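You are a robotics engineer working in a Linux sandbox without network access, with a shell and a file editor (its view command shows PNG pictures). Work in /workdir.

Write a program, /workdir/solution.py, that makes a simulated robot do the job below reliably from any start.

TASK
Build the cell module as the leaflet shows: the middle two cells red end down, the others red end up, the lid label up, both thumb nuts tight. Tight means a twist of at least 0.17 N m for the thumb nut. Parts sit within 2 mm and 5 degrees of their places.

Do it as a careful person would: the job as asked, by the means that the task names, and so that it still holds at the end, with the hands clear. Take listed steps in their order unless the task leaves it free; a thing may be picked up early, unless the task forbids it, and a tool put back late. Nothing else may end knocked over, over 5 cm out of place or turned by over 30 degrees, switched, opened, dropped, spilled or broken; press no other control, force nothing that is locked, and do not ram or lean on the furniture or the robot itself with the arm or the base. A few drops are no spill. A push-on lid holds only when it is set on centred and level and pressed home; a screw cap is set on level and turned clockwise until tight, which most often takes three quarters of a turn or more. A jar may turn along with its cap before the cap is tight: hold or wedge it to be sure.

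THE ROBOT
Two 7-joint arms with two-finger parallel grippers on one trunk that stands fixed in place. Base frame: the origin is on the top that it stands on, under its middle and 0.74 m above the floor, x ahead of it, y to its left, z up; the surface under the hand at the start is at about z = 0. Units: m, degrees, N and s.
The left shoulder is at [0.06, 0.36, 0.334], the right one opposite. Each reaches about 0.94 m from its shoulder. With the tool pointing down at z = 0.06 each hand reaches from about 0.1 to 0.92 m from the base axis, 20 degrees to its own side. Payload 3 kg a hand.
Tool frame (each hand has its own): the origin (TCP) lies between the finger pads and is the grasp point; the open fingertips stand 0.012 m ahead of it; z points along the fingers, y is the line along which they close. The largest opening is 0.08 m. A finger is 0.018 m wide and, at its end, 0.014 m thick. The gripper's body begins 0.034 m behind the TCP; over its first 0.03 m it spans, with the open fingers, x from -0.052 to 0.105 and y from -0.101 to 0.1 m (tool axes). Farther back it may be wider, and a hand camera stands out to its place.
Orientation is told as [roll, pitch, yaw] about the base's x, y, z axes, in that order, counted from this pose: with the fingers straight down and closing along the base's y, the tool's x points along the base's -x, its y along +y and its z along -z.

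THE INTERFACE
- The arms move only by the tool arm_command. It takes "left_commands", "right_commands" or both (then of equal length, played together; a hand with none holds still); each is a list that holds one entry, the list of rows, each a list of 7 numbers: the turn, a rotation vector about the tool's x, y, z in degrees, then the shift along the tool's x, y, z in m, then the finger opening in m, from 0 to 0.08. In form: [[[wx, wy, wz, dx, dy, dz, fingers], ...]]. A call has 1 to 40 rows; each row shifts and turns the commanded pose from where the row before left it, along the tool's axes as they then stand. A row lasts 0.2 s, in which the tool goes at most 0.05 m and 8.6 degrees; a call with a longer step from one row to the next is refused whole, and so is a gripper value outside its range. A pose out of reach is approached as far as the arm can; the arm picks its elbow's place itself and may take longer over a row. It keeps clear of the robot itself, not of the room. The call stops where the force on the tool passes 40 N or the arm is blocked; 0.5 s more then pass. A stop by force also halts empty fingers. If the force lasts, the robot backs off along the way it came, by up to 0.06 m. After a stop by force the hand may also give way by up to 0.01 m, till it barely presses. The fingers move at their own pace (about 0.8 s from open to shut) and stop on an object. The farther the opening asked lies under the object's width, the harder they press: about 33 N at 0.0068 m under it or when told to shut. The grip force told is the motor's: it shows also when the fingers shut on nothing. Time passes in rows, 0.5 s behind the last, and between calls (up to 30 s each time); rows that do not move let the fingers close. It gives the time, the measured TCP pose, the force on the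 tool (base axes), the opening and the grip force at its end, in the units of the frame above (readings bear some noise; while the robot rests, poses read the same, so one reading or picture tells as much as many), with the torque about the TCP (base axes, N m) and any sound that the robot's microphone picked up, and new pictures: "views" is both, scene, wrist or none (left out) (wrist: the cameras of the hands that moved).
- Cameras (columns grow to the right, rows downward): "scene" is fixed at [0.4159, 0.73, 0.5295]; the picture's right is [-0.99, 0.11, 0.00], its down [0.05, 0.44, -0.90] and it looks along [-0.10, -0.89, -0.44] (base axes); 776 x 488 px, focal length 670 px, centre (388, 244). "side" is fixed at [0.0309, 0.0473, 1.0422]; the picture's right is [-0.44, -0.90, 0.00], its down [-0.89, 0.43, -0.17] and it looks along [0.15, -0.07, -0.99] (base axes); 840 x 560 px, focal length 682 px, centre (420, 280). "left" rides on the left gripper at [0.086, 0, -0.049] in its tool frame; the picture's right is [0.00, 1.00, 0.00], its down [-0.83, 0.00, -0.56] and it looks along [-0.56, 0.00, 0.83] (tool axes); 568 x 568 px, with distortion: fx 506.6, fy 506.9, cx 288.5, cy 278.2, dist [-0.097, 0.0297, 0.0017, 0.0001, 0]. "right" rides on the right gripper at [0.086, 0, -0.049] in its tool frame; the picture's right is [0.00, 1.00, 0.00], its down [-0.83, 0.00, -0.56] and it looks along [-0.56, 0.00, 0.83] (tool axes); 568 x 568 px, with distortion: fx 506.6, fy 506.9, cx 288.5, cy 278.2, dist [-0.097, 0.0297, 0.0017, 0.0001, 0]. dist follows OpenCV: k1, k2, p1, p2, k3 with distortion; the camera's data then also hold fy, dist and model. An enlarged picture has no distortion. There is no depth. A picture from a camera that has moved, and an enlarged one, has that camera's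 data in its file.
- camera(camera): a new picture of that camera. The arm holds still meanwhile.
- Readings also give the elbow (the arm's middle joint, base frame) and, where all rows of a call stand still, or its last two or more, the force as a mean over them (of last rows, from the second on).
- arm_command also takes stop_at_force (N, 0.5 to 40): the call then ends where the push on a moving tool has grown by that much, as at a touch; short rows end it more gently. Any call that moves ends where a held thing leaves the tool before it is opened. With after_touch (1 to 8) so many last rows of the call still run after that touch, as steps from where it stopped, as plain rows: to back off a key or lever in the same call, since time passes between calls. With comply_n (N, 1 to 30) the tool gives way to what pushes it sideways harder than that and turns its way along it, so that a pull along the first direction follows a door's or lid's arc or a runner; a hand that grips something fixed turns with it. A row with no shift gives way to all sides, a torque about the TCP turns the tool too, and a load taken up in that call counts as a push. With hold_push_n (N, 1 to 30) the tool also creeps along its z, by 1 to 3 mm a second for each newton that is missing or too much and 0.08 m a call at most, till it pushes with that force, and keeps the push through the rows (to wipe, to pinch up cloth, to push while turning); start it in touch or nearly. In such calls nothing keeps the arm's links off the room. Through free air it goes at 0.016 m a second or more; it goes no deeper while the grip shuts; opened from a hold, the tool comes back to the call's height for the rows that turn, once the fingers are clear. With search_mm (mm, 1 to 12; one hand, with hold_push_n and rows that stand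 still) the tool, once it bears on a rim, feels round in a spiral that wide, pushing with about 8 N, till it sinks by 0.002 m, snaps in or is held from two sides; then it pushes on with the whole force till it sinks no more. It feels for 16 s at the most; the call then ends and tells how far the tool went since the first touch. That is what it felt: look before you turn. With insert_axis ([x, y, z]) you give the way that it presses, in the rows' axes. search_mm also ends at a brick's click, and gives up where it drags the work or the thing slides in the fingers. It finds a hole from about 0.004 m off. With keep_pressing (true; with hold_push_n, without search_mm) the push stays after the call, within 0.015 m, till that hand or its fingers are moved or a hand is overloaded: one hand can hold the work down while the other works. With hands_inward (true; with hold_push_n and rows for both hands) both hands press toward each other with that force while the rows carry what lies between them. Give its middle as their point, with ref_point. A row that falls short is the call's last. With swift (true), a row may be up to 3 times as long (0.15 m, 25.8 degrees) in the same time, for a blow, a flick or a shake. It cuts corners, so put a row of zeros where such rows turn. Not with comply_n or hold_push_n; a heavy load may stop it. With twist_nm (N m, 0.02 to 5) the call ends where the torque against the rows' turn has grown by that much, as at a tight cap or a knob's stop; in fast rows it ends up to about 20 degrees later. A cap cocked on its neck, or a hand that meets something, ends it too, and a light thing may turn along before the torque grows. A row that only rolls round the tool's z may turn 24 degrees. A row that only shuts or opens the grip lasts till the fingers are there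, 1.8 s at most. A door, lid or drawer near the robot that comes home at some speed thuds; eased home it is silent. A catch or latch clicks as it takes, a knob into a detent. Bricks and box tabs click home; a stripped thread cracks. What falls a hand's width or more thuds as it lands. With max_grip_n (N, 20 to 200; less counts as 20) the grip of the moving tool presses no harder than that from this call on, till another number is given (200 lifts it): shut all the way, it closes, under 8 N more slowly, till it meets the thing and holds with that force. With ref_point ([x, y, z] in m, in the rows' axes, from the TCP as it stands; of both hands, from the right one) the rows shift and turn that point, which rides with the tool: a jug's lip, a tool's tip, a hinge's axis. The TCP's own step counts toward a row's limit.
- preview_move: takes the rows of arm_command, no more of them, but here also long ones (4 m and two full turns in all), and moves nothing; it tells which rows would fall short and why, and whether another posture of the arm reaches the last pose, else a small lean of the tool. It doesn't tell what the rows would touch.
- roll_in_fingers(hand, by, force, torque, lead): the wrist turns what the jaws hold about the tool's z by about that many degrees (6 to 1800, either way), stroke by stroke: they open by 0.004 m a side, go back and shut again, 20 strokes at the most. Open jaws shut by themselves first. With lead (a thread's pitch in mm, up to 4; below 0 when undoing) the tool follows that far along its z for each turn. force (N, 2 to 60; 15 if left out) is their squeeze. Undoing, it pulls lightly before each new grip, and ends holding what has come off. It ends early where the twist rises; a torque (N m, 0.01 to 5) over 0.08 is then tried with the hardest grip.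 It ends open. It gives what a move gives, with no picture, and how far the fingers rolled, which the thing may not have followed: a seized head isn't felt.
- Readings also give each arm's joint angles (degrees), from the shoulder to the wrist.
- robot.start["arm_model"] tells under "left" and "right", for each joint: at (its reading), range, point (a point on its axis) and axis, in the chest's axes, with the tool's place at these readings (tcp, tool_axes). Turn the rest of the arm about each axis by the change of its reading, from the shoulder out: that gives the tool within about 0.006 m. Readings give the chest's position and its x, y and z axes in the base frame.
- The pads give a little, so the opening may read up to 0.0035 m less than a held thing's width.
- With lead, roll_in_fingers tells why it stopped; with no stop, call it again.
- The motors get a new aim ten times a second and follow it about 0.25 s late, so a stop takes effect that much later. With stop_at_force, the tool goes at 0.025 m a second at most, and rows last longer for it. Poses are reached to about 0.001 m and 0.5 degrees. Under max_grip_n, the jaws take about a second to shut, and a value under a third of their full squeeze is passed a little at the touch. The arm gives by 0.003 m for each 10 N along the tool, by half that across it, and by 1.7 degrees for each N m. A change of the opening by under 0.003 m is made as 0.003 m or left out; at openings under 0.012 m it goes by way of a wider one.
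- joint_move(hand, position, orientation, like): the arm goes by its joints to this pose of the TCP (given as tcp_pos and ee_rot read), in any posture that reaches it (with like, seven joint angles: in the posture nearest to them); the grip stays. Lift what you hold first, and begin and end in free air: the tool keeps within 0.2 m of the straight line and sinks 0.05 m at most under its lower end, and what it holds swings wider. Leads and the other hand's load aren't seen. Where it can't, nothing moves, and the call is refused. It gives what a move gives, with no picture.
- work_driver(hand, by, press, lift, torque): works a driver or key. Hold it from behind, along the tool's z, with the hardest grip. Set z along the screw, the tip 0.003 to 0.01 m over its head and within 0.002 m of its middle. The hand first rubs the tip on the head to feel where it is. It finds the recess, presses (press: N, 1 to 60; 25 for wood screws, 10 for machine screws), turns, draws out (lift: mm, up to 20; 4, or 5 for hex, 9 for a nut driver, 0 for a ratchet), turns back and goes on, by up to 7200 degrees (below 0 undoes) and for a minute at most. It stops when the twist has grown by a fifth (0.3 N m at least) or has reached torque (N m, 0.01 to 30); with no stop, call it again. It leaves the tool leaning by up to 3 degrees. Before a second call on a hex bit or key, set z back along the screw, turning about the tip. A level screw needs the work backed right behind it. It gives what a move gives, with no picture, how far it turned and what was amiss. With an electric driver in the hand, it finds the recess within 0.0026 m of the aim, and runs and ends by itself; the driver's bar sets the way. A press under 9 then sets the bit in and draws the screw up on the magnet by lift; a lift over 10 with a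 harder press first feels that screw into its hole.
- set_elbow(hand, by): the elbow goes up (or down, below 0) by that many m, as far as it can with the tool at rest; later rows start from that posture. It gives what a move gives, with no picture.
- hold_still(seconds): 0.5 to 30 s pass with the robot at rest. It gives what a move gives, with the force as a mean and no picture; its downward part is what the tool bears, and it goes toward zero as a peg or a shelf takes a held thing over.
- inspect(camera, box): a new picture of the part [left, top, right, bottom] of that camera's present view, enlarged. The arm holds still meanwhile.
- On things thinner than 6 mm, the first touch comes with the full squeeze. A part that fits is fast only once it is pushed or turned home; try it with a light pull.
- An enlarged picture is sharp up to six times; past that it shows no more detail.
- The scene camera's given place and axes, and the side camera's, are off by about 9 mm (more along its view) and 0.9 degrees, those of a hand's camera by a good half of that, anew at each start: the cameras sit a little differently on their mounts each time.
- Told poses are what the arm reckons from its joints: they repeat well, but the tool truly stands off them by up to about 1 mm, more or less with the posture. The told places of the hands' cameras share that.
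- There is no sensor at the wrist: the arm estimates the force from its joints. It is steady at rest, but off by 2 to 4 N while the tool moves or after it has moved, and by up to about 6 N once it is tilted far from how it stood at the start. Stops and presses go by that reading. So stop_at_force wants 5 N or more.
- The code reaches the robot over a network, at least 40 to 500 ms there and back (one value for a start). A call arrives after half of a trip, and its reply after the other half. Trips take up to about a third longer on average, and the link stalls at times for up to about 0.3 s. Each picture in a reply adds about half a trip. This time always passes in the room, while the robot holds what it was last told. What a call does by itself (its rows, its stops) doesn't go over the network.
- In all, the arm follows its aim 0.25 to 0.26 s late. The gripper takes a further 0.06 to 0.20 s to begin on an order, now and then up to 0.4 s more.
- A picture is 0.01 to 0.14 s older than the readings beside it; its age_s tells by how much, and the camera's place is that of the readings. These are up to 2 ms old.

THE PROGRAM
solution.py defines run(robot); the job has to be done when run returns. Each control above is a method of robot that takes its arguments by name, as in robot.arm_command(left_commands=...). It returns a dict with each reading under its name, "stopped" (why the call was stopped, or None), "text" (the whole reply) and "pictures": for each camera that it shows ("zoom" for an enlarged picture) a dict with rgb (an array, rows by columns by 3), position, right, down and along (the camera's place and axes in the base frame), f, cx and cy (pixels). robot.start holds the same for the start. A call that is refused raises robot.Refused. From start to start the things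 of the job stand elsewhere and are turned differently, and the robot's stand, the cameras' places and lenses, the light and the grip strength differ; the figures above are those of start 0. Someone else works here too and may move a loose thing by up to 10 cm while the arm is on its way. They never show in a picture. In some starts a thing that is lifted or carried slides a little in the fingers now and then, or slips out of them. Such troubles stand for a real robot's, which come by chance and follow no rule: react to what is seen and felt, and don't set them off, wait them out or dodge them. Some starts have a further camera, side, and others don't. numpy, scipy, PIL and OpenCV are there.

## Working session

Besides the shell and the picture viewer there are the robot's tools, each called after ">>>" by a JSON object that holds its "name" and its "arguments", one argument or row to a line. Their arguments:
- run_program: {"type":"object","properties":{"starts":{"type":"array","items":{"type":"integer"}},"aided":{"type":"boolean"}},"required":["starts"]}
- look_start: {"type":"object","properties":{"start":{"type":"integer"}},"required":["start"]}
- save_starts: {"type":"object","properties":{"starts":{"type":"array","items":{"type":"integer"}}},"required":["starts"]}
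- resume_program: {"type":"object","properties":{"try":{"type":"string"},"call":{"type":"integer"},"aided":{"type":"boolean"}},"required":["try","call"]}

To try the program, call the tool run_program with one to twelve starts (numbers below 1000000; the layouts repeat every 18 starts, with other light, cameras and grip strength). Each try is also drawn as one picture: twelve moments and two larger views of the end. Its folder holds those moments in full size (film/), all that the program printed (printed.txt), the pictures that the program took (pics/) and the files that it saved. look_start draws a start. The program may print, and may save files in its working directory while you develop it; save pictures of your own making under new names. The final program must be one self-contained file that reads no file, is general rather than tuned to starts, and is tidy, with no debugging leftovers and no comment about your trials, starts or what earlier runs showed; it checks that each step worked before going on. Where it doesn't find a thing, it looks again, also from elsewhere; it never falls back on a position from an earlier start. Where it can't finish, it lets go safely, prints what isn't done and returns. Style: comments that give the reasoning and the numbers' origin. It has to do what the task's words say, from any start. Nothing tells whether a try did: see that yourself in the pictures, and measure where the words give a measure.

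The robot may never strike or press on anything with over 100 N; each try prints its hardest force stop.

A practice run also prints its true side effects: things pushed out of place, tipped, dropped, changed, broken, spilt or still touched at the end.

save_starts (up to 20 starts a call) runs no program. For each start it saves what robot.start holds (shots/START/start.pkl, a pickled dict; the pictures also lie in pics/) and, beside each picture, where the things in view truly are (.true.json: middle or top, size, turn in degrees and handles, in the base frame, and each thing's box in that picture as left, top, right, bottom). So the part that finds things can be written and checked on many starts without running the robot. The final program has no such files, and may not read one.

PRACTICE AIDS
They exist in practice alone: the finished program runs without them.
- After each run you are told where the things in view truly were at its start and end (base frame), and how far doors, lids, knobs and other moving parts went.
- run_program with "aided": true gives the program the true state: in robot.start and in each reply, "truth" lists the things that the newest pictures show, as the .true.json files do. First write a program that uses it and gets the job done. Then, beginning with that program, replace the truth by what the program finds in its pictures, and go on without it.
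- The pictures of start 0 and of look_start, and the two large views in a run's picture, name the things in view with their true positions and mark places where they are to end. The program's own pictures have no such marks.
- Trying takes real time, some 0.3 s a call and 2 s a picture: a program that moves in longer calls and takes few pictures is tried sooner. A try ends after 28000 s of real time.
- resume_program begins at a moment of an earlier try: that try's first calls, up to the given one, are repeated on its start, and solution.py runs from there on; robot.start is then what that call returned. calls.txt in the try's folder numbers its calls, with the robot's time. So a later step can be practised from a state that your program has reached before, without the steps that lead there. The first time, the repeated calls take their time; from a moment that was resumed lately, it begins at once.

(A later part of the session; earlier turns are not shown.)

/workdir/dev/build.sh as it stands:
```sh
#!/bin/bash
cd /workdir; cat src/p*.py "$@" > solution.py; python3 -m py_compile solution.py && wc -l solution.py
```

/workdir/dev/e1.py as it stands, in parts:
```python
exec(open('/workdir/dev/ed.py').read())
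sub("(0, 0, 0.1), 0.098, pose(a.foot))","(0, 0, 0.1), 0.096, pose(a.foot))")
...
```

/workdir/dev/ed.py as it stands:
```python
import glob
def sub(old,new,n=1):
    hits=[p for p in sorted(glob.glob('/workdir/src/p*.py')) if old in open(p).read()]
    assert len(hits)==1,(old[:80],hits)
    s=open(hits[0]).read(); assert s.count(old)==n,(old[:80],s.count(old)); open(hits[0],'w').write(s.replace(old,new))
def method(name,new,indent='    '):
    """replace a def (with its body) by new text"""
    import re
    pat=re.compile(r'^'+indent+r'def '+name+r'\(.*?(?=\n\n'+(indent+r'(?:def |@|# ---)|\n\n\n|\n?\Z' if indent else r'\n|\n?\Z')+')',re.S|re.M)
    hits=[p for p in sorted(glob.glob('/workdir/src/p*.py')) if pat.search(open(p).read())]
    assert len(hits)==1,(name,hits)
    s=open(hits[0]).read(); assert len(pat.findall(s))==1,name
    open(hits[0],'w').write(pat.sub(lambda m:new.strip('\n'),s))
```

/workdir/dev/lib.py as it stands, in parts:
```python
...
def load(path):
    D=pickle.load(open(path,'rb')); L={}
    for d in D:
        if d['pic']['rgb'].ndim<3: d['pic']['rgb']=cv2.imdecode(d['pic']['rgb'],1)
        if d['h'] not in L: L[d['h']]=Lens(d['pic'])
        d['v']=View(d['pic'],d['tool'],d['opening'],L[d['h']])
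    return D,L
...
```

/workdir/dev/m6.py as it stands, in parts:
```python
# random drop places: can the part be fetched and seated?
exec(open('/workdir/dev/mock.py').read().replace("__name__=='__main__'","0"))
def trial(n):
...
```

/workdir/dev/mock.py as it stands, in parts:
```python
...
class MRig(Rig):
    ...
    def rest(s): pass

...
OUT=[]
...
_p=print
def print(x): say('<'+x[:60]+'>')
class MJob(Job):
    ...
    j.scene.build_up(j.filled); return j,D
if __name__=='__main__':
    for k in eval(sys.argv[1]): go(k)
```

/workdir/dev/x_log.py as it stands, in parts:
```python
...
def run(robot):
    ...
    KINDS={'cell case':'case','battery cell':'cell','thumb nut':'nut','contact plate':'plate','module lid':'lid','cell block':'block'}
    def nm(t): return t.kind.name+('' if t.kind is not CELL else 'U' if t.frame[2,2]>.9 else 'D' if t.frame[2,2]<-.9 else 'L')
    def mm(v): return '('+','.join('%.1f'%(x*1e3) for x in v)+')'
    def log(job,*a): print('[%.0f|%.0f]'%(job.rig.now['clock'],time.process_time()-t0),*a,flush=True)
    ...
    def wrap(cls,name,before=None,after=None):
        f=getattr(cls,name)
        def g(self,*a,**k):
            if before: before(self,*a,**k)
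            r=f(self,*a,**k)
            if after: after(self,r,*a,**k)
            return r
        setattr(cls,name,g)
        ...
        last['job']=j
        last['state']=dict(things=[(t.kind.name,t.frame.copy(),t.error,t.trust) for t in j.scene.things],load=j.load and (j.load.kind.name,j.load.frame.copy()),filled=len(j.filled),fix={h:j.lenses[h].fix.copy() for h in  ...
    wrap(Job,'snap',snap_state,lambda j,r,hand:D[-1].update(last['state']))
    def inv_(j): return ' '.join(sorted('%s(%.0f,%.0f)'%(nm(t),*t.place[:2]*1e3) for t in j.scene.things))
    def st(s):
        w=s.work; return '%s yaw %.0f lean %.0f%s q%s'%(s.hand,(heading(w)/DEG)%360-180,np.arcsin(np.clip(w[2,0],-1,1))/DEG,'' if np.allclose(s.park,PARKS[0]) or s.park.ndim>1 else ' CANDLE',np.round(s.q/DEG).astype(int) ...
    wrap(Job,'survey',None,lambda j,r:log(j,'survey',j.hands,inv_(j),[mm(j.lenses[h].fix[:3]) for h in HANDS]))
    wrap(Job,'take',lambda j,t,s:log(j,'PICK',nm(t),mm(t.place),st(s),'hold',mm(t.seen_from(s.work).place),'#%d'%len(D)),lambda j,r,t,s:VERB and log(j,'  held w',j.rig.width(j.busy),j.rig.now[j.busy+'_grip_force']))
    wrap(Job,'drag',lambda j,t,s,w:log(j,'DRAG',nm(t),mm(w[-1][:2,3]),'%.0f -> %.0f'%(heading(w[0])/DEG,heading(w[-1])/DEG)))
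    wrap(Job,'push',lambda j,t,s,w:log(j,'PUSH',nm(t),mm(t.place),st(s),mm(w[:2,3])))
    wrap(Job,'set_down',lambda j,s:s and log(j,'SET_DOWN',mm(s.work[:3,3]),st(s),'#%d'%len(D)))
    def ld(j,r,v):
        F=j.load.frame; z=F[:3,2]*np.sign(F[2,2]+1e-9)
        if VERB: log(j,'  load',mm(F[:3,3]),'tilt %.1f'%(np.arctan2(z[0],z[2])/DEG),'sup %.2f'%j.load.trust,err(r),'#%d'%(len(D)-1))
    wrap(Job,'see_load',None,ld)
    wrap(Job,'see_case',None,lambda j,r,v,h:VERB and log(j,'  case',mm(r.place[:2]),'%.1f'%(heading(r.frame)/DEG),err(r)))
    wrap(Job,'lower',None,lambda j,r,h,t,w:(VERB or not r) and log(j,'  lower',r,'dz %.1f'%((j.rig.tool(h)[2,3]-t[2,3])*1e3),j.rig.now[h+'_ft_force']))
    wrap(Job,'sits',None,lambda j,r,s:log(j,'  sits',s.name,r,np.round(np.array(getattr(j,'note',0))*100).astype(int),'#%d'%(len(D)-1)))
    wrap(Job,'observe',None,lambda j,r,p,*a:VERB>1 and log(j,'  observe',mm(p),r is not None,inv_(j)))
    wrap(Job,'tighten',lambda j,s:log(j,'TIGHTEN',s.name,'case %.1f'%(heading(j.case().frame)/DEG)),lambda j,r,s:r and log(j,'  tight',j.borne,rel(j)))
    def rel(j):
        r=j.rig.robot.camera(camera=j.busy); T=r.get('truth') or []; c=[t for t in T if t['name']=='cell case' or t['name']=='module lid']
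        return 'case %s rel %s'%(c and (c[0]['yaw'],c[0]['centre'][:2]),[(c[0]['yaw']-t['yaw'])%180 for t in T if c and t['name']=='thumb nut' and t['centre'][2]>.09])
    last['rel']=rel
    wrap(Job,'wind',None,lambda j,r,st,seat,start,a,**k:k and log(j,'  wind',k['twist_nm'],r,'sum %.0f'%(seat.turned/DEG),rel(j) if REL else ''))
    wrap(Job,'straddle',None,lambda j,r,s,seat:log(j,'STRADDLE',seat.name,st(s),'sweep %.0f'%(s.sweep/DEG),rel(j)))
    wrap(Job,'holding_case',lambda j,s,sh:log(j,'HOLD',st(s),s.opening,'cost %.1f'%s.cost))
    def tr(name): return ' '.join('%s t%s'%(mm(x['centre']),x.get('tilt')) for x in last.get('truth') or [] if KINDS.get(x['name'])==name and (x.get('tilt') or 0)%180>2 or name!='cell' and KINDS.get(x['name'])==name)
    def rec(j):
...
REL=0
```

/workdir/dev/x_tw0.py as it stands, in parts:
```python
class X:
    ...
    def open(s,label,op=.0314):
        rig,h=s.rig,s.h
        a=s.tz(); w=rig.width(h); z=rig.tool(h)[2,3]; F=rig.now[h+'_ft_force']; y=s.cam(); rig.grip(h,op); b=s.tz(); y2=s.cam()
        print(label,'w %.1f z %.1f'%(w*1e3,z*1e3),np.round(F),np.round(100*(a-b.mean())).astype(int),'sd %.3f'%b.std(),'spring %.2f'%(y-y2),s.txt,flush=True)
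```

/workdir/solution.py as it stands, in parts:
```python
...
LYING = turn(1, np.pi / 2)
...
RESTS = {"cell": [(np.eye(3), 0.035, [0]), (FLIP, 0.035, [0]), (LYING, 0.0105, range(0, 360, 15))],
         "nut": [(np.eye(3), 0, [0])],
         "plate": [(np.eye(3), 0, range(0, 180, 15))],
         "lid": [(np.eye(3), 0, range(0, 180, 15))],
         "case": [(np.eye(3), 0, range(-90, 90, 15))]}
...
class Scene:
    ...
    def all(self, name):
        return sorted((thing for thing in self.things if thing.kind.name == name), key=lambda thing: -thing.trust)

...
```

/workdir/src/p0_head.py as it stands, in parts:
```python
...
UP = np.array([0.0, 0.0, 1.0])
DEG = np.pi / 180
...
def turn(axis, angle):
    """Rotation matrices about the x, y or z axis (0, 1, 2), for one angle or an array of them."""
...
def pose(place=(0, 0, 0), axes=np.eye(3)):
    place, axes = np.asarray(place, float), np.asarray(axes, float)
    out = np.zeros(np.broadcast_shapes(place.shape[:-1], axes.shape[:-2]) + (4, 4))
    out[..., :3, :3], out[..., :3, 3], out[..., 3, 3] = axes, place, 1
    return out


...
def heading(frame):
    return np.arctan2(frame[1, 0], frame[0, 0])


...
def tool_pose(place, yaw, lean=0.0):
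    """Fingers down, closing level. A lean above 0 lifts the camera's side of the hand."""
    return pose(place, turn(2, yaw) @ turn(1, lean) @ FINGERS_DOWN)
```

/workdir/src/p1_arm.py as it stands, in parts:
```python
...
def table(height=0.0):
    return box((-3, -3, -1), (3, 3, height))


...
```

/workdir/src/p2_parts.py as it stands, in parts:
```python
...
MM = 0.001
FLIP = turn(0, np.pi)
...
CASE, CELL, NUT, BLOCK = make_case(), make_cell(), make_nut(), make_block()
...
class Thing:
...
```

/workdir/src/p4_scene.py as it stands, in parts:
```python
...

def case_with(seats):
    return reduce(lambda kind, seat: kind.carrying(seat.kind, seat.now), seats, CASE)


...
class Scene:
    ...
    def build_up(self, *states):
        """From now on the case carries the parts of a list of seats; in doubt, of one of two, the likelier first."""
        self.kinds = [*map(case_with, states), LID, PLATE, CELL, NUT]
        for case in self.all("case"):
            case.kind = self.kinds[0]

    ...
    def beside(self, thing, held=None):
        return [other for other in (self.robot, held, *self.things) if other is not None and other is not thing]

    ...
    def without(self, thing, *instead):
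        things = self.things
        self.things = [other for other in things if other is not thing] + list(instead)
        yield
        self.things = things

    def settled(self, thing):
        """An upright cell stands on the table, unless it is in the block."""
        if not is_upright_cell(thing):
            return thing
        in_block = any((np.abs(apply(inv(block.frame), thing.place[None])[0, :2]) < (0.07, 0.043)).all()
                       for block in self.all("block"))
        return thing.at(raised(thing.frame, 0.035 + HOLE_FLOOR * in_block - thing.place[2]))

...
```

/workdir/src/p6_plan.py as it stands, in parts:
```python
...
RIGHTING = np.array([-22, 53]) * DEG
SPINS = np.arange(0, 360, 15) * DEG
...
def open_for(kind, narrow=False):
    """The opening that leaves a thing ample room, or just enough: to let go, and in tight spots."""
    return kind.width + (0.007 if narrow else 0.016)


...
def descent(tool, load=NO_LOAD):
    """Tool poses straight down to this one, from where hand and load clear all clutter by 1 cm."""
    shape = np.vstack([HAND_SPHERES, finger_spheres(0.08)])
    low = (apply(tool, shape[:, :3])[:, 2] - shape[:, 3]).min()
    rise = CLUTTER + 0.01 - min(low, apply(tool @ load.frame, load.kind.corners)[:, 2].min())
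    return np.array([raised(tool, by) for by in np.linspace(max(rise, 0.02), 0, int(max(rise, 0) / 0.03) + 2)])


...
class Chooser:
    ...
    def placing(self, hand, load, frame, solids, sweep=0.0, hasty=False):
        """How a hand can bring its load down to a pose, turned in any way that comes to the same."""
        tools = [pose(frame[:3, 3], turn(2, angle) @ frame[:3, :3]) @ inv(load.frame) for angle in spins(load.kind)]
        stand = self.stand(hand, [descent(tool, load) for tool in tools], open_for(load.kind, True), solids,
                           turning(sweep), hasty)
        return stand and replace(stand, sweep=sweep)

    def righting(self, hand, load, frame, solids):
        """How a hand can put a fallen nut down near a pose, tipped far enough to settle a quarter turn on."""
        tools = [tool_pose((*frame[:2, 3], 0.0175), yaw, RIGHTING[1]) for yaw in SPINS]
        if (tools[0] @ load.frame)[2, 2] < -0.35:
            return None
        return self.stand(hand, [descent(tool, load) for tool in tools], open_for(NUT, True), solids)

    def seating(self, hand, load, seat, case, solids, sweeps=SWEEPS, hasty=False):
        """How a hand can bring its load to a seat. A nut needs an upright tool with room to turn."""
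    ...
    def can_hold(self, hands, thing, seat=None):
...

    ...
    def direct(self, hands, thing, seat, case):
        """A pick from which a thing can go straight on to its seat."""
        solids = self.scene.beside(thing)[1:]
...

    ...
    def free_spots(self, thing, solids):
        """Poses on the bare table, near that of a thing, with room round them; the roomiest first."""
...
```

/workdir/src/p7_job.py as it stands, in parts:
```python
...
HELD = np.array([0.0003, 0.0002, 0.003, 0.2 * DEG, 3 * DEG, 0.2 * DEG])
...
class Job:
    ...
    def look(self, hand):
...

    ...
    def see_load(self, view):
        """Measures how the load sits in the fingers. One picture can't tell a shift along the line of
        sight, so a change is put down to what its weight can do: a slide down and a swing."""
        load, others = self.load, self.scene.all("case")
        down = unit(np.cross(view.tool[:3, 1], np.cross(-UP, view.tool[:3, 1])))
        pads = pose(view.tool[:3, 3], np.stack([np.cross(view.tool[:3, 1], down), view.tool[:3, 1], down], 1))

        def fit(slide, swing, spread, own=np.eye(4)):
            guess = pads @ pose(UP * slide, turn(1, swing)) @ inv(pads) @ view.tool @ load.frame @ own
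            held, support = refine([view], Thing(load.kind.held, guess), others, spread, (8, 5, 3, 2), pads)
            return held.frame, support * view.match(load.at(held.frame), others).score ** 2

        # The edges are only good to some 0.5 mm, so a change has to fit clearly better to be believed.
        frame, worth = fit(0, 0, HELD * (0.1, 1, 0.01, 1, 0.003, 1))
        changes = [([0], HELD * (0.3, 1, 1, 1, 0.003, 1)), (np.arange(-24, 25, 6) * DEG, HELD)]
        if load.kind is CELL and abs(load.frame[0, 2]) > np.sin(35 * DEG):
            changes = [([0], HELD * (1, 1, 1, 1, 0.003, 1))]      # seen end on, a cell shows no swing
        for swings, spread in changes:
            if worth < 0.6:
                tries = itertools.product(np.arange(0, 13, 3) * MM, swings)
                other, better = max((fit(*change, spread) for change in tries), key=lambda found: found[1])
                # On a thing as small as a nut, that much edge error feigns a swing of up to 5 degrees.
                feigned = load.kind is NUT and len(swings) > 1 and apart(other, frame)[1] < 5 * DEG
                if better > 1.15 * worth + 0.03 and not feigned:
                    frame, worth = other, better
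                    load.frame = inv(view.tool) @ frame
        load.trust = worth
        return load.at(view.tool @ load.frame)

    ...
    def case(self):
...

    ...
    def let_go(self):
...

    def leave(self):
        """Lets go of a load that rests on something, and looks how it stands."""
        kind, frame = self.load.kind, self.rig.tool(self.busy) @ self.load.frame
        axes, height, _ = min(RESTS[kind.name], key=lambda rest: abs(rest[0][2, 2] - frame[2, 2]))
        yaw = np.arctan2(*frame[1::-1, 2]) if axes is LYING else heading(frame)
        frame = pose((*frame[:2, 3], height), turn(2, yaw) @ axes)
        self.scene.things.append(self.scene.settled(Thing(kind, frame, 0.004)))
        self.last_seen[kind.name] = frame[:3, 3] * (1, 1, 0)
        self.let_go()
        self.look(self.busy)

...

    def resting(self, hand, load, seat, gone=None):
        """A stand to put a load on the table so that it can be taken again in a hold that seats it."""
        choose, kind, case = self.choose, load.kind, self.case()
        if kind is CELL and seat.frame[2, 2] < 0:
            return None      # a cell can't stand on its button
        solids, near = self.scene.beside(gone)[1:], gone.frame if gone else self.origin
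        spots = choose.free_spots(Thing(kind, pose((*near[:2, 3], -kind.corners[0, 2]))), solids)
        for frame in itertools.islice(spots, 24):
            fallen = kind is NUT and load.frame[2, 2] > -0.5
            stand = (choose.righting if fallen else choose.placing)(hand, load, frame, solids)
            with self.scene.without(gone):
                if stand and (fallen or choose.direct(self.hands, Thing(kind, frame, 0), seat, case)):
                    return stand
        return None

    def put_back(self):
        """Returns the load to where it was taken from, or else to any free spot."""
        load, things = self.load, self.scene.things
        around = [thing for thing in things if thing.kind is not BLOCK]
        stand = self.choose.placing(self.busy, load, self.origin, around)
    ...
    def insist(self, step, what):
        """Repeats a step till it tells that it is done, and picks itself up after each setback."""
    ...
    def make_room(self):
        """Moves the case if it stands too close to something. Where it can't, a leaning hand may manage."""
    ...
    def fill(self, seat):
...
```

```bash
cd /workdir; cat > /tmp/e.py <<'EOF'
exec(open('/workdir/dev/ed.py').read())
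sub('''        # The edges are only good to some 0.5 mm, so a change has to fit clearly better to be believed.
        frame, worth = fit(0, 0, HELD * (0.1, 1, 0.01, 1, 0.003, 1))
        changes = [([0], HELD * (0.3, 1, 1, 1, 0.003, 1)), (np.arange(-24, 25, 6) * DEG, HELD)]
''','''        slid = HELD * (0.3, 1, 1, 1, 0.003, 1)
        if load.kind is NUT and load.frame[2, 2] < -0.9:
            # Fitted upside down, a nut that shows its hub scores about 0.4, and an upright one 0.1.
            over = pose(UP * 0.013, FLIP)
            as_is, flipped = (max(fit(mm * MM, 0, slid, own)[1] for mm in (0, 3, 6)) for own in (np.eye(4), over))
            if flipped > max(0.22, 0.8 * as_is):
                load.frame, self.origin = load.frame @ over, self.origin @ over
        # The edges are only good to some 0.5 mm, so a change has to fit clearly better to be believed.
        frame, worth = fit(0, 0, HELD * (0.1, 1, 0.01, 1, 0.003, 1))
        changes = [([0], slid), (np.arange(-24, 25, 6) * DEG, HELD)]
''')
EOF
python3 /tmp/e.py
python3 - <<'EOF'
s=open('/workdir/dev/x_log.py').read()
a=s.index("    wrap(Job,'tighten'"); b=s.index("    def tr(name)")
s=s[:a]+'''    wrap(Job,'tighten',lambda j,s:log(j,'TIGHTEN',s.name,'case %.1f'%(heading(j.case().frame)/DEG)),lambda j,r,s:r and log(j,'  tight','grip %.0f'%j.strength,'sum %.0f'%(s.turned/DEG),rel(j)))
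    def rel(j):
        if 'truth' not in j.rig.robot.start: return ''
        r=j.rig.robot.camera(camera=j.busy); T=r.get('truth') or []; c=[t for t in T if t['name']=='cell case' or t['name']=='module lid']
        return 'case %s rel %s'%(c and (c[0]['yaw'],c[0]['centre'][:2]),[(round(t['centre'][2]*1e3,1),(c[0]['yaw']-t['yaw'])%180) for t in T if c and t['name']=='thumb nut' and t['centre'][2]>.09])
    last['rel']=rel
    wrap(Job,'wind',None,lambda j,r,h,seat,start,a,press=0,force=0:press and log(j,'  wind p%.2f g%.0f slide %.1f'%(press,j.strength,r*1e3),'sum %.0f'%(seat.turned/DEG),rel(j) if REL else ''))
    wrap(Job,'follow_spin',None,lambda j,r,h,s:log(j,'  spin %.1f'%(r/DEG)))
    wrap(Chooser,'winding',None,lambda c,s,*a:s and print('      winding',st(s),'sweep %.0f'%(s.sweep/DEG)))
'''+s[b:]
s=s.replace("(heading(w[0])/DEG,heading(w[-1])/DEG)","(heading(t.frame)/DEG,heading(w[-1])/DEG)")
s=s.replace("def nm(t): return t.kind.name+('' if t.kind is not CELL else","def nm(t): return t.kind.name+('' if not t.kind.is_round else")
s=s.replace("REL=0","REL=1")
open('/workdir/dev/x_log.py','w').write(s)
EOF
cat > dev/m8.py <<'EOF'
# a flipped nut in the mock
exec(open('/workdir/dev/mock.py').read().replace("__name__=='__main__'","0"))
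def nm(t): return t.kind.name+('U' if t.frame[2,2]>.9 else 'D' if t.frame[2,2]<-.9 else 'L')
for k in eval(sys.argv[1]):
    j=MJob(k); j.make_room(); OUT.clear(); t0=time.time()
    j.scene.things=[t for t in j.scene.things if t.kind.name in('case','block')]+j.scene.all('nut')[:1]
    n=j.scene.things[-1]; n.frame=n.frame@pose(UP*.013,FLIP)
    j.filled=j.seats[:8]; j.done=list(j.filled); j.scene.build_up(j.filled); seat=j.seats[8]
    try: j.insist(lambda:j.fill(seat),seat.name); r='ok'
    except GiveUp as e: r='GIVEUP'
    _p(k,r,'%.0fs'%(time.time()-t0),' '.join(OUT)[:200],flush=True)
EOF
export OMP_NUM_THREADS=1 OPENBLAS_NUM_THREADS=1; python3 dev/m8.py "range(0,9)" > /tmp/a.txt 2>&1 & python3 dev/m8.py "range(9,18)" > /tmp/b.txt 2>&1; wait; cat /tmp/a.txt /tmp/b.txt
```

```text
0 ok 18s l:nutD/-22 SET l:nutL/-22 SET l:nutU
1 ok 18s r:nutD/-22 SET DRAG(2,3,0) l:nutL r:nutL/-22 SET r:nutU
2 ok 30s l:nutD/-22 SET DRAG(5,-1,0) l:nutL l:nutL/-22 SET r:nutU
3 ok 16s r:nutD/-22 SET PUSHl(9,-2) r:nutL/-22 SET r:nutU
4 ok 19s l:nutD/-22 SET DRAG(3,-3,0) l:nutL/30 l:nutL/-22 SET l:nutU
5 ok 22s l:nutD/-22 SET DRAG(4,-0,0) l:nutL/40 l:nutL/-22 SET l:nutU
6 ok 16s r:nutD/-22 SET DRAG(-3,2,0) l:nutL/10 r:nutL/-22 SET r:nutU
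7 ok 53s DRAG(2,-2,0) l:nutD/20 l:nutD/-22 SET DRAG(3,-6,0) l:nutL/20 l:nutL/-22 SET l:nutU
8 ok 14s r:nutD/-22 SET DRAG(0,6,0) l:nutL/20 r:nutL/-22 SET r:nutU
9 ok 20s l:nutD/-22 SET l:nutL/-22 x SET r:nutU
10 ok 17s r:nutD/-22 SET r:nutL/-22 SET r:nutU
11 ok 24s l:nutD/-22 SET DRAG(2,3,0) l:nutL/20 l:nutL/-22 SET l:nutU
12 ok 39s DRAG(-4,-2,0) l:nutD r:nutD/-22 SET DRAG(-0,-6,0) l:caseU r:nutL/-22 SET DRAG(-2,3,0) l:nutU/30 l:nutU
13 ok 20s l:nutD/-22 SET DRAG(-2,3,0) l:nutL/10 l:nutL/-22 SET l:nutU
14 ok 14s r:nutD/-22 SET r:nutL/-22 SET r:nutU
15 ok 26s l:nutD/-22 SET DRAG(0,-0,60) l:nutL l:nutL/-22 SET l:nutU
16 ok 21s l:nutD/-22 SET l:nutL/-22 SET l:nutU
17 ok 35s l:nutD/-22 x SET DRAG(1,-4,0) r:nutL/30 r:nutL/-22 SET r:nutU
```

```bash
cd /workdir; cat > /tmp/e.py <<'EOF'
exec(open('/workdir/dev/ed.py').read())
method('resting','''
    def resting(self, hand, load, seat, gone=None):
        """A stand to put a load on the table so that it can be taken again in a hold that seats it."""
        choose, kind, case = self.choose, load.kind, self.case()
        if kind is CELL and seat.frame[2, 2] < 0:
            return None      # a cell can't stand on its button
        solids, near = self.scene.beside(gone)[1:], gone.frame if gone else self.origin
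        spots = choose.free_spots(Thing(kind, pose((*near[:2, 3], -kind.corners[0, 2]))), solids)
        for frame in itertools.islice(spots, 24):
            fallen = kind is NUT and load.frame[2, 2] > -0.5
            stands = choose.righting(hand, load, frame, solids) if fallen else [choose.placing(hand, load, frame, solids)]
            for stand in filter(None, stands):
                part = at_rest(kind, stand.work @ load.frame, 0)
                with self.scene.without(gone):
                    if (choose.direct(self.hands, part, seat, case) if part.frame[2, 2] > 0.5
                            else choose.can_hold(self.hands, part, seat)):
                        return stand
        return None
''')
method('righting','''
    def righting(self, hand, load, frame, solids):
        """Yields stands to put a fallen nut down near a pose, tipped past the 66 degrees that it falls back from."""
        for yaw in SPINS[::2]:
            tool = tool_pose((*frame[:2, 3], 0.0175), yaw, RIGHTING[1])
            if (tool @ load.frame)[2, 2] > -np.cos(70 * DEG):
                yield self.stand(hand, [descent(tool, load)], open_for(NUT, True), solids)
''')
method('leave','''
    def leave(self):
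        """Lets go of a load that rests on something, and looks how it stands."""
        thing = at_rest(self.load.kind, self.rig.tool(self.busy) @ self.load.frame, 0.004)
        self.scene.things.append(self.scene.settled(thing))
        self.last_seen[thing.kind.name] = thing.place * (1, 1, 0)
        self.let_go()
        self.look(self.busy)
''')
sub('''def case_with(seats):''','''def at_rest(kind, frame, error):
    """How a thing that is let go at a pose comes to lie on the table."""
    axes, height, _ = min(RESTS[kind.name], key=lambda rest: abs(rest[0][2, 2] - frame[2, 2]))
    yaw = np.arctan2(*frame[1::-1, 2]) if axes is LYING else heading(frame)
    return Thing(kind, pose((*frame[:2, 3], height), turn(2, yaw) @ axes), error)


def case_with(seats):''')
EOF
python3 /tmp/e.py
export OMP_NUM_THREADS=1 OPENBLAS_NUM_THREADS=1; python3 dev/m8.py "range(0,9)" > /tmp/a.txt 2>&1 & python3 dev/m8.py "range(9,18)" > /tmp/b.txt 2>&1; wait; cat /tmp/a.txt /tmp/b.txt
```

```text
0 ok 18s l:nutD/-22 SET l:nutL/-22 SET l:nutU
1 ok 13s r:nutD/-22 SET r:nutL/-22 SET r:nutU
2 ok 21s r:nutD/-22 SET r:nutL/-22 SET r:nutU
3 ok 21s r:nutD/-22 SET x r:nutL/-22 x SET r:nutU
4 ok 17s l:nutD/-22 SET l:nutL/-22 SET l:nutU
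5 ok 20s r:nutD/-22 SET l:nutL/-22 SET r:nutU
6 ok 12s r:nutD/-22 SET r:nutL/-22 SET r:nutU
7 ok 45s DRAG(2,-2,0) l:nutD/20 l:nutD/-22 SET l:nutL/-22 SET l:nutU
8 GIVEUP 14s 
9 ok 20s l:nutD/-22 SET r:nutL/-22 SET r:nutU x
10 ok 19s r:nutD/-22 SET r:nutL/-22 SET r:nutU
11 ok 22s l:nutD/-22 SET l:nutL/-22 SET l:nutU
12 GIVEUP 37s DRAG(-4,-2,0) l:nutD
13 ok 18s r:nutD/-22 SET r:nutL/-22 SET l:nutU
14 ok 17s r:nutD/-22 SET r:nutL/-22 SET l:nutU
15 ok 19s l:nutD/-22 SET l:nutL/-22 SET r:nutU
16 ok 21s r:nutD/-22 SET r:nutL/-22 SET r:nutU
17 ok 18s r:nutD/-22 SET r:nutL/-22 SET r:nutU
```

```bash
cd /workdir; export OMP_NUM_THREADS=1 OPENBLAS_NUM_THREADS=1; python3 dev/mock.py "range(0,9)" 230 > /tmp/a.txt 2>&1 & python3 dev/mock.py "range(9,18)" 230 > /tmp/b.txt 2>&1; wait; cat /tmp/a.txt /tmp/b.txt
```

```text
0 OK 22s jm 48 DRAG(3,0,60) l:case r:D r:D r:U/-10 x r:U r:U l:U DRAG(14,5,30) l:plate/-10@-27 l:plate l:lid x x l:nut l:nut
1 OK 9s jm 45 (noblock) r:D r:D l:U/60 r:U/-10 r:U r:U l:plate l:lid r:nut l:nut
2 OK 13s jm 39 DRAG(2,-3,30) r:case x r:D r:D r:U r:U r:U r:U r:plate r:lid r:nut r:nut
3 OK 9s jm 37 r:D r:D r:U r:U r:U r:U l:plate l:lid l:nut l:nut
4 OK 9s jm 42 r:D l:D r:U r:U r:U l:U l:plate l:lid l:nut l:nut x
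5 OK 9s jm 39 r:D r:D r:U r:U r:U r:U l:plate l:lid l:nut r:nut
6 OK 21s jm 51 r:D r:D r:U x r:U r:U r:U PUSHl(-8,5) l:plate x l:lid r:nut DRAG(5,6,0) l:nut/30 r:nut
7 OK 20s jm 47 l:D l:D l:U/-10 x l:U l:U l:U DRAG(11,-1,0) l:plate/-20@-34 l:plate DRAG(9,1,0) r:lid/40 l:lid l:nut DRAG(2,-2,0) l:nut/20 l:nut
8 OK 17s jm 43 r:D r:D r:U/-20 r:U r:U r:U PUSHl(-8,5) l:plate@-30 x l:lid l:nut DRAG(-1,0,0) l:nut/30 l:nut
9 OK 12s jm 39 r:D r:D r:U r:U r:U r:U l:plate@-15 r:lid r:nut r:nut
10 OK 11s jm 46 (noblock) r:D x r:D l:U/50 r:U/-20 r:U r:U l:plate l:lid r:nut l:nut
11 OK 18s jm 42 l:D l:D r:U l:U l:U r:U PUSHl(-7,6) l:plate@-30 x l:lid l:nut l:nut
12 OK 15s jm 43 DRAG(16,-16,0) r:case r:D r:D l:U/60 r:U r:U r:U l:plate l:lid l:nut r:nut
13 OK 8s jm 39 l:D l:D r:U r:U l:U l:U l:plate l:lid@-15 l:nut l:nut
14 OK 10s jm 38 r:D l:D r:U/-20 r:U r:U r:U l:plate l:lid l:nut l:nut
15 OK 11s jm 52 r:D r:D r:U r:U r:U DRAG(6,1,0) r:L x r:L/-20 x x r:plate r:lid@-15 r:nut r:nut
16 OK 9s jm 50 r:D r:D r:U r:U r:U r:U l:plate r:lid r:nut r:nut
17 OK 20s jm 41 r:D r:D/20 r:U/30 r:U/10 r:U r:U/20 DRAG(4,-8,0) r:plate/50@-12 r:plate/20@-5 r:lid/10 r:nut DRAG(2,-4,0) r:nut/10 r:nut
```

```bash
cd /workdir; cat > /tmp/e.py <<'EOF'
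exec(open('/workdir/dev/ed.py').read())
method('resting','''
    def resting(self, hand, load, seat, gone=None):
        """A stand to put a load on the table so that it can be taken again in a hold that seats it.

        For a fallen nut, any stand that tips it on is better than none.
        """
        choose, kind, case = self.choose, load.kind, self.case()
        if kind is CELL and seat.frame[2, 2] < 0:
            return None      # a cell can't stand on its button
        fallen, tipping = kind is NUT and load.frame[2, 2] > -0.5, None
        solids, near = self.scene.beside(gone)[1:], gone.frame if gone else self.origin
        spots = choose.free_spots(Thing(kind, pose((*near[:2, 3], -kind.corners[0, 2]))), solids)
        for spot in itertools.islice(spots, 24):
            stands = choose.righting(hand, load, spot, solids) if fallen else [choose.placing(hand, load, spot, solids)]
            for stand in filter(None, stands):
                part, tipping = at_rest(kind, stand.work @ load.frame, 0), tipping or stand
                with self.scene.without(gone):
                    if (choose.direct(self.hands, part, seat, case) if part.frame[2, 2] > 0.5
                            else choose.can_hold(self.hands, part, seat)):
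                        return stand
        return tipping if fallen else None
''')
EOF
python3 /tmp/e.py
export OMP_NUM_THREADS=1 OPENBLAS_NUM_THREADS=1; python3 dev/m8.py "[8]" > /tmp/a.txt 2>&1 & python3 dev/m8.py "[12]" > /tmp/b.txt 2>&1; wait; cat /tmp/a.txt /tmp/b.txt; dev/build.sh dev/x_log.py
```

```text
8 ok 17s r:nutD/-22 SET DRAG(2,9,0) l:nutL/30 r:nutL/-22 SET r:nutU
12 ok 46s DRAG(-4,-2,0) l:nutD r:nutD/-22 SET DRAG(2,-9,0) l:nutL/50 l:nutL/-22 x SET l:nutU
2298 solution.py
```

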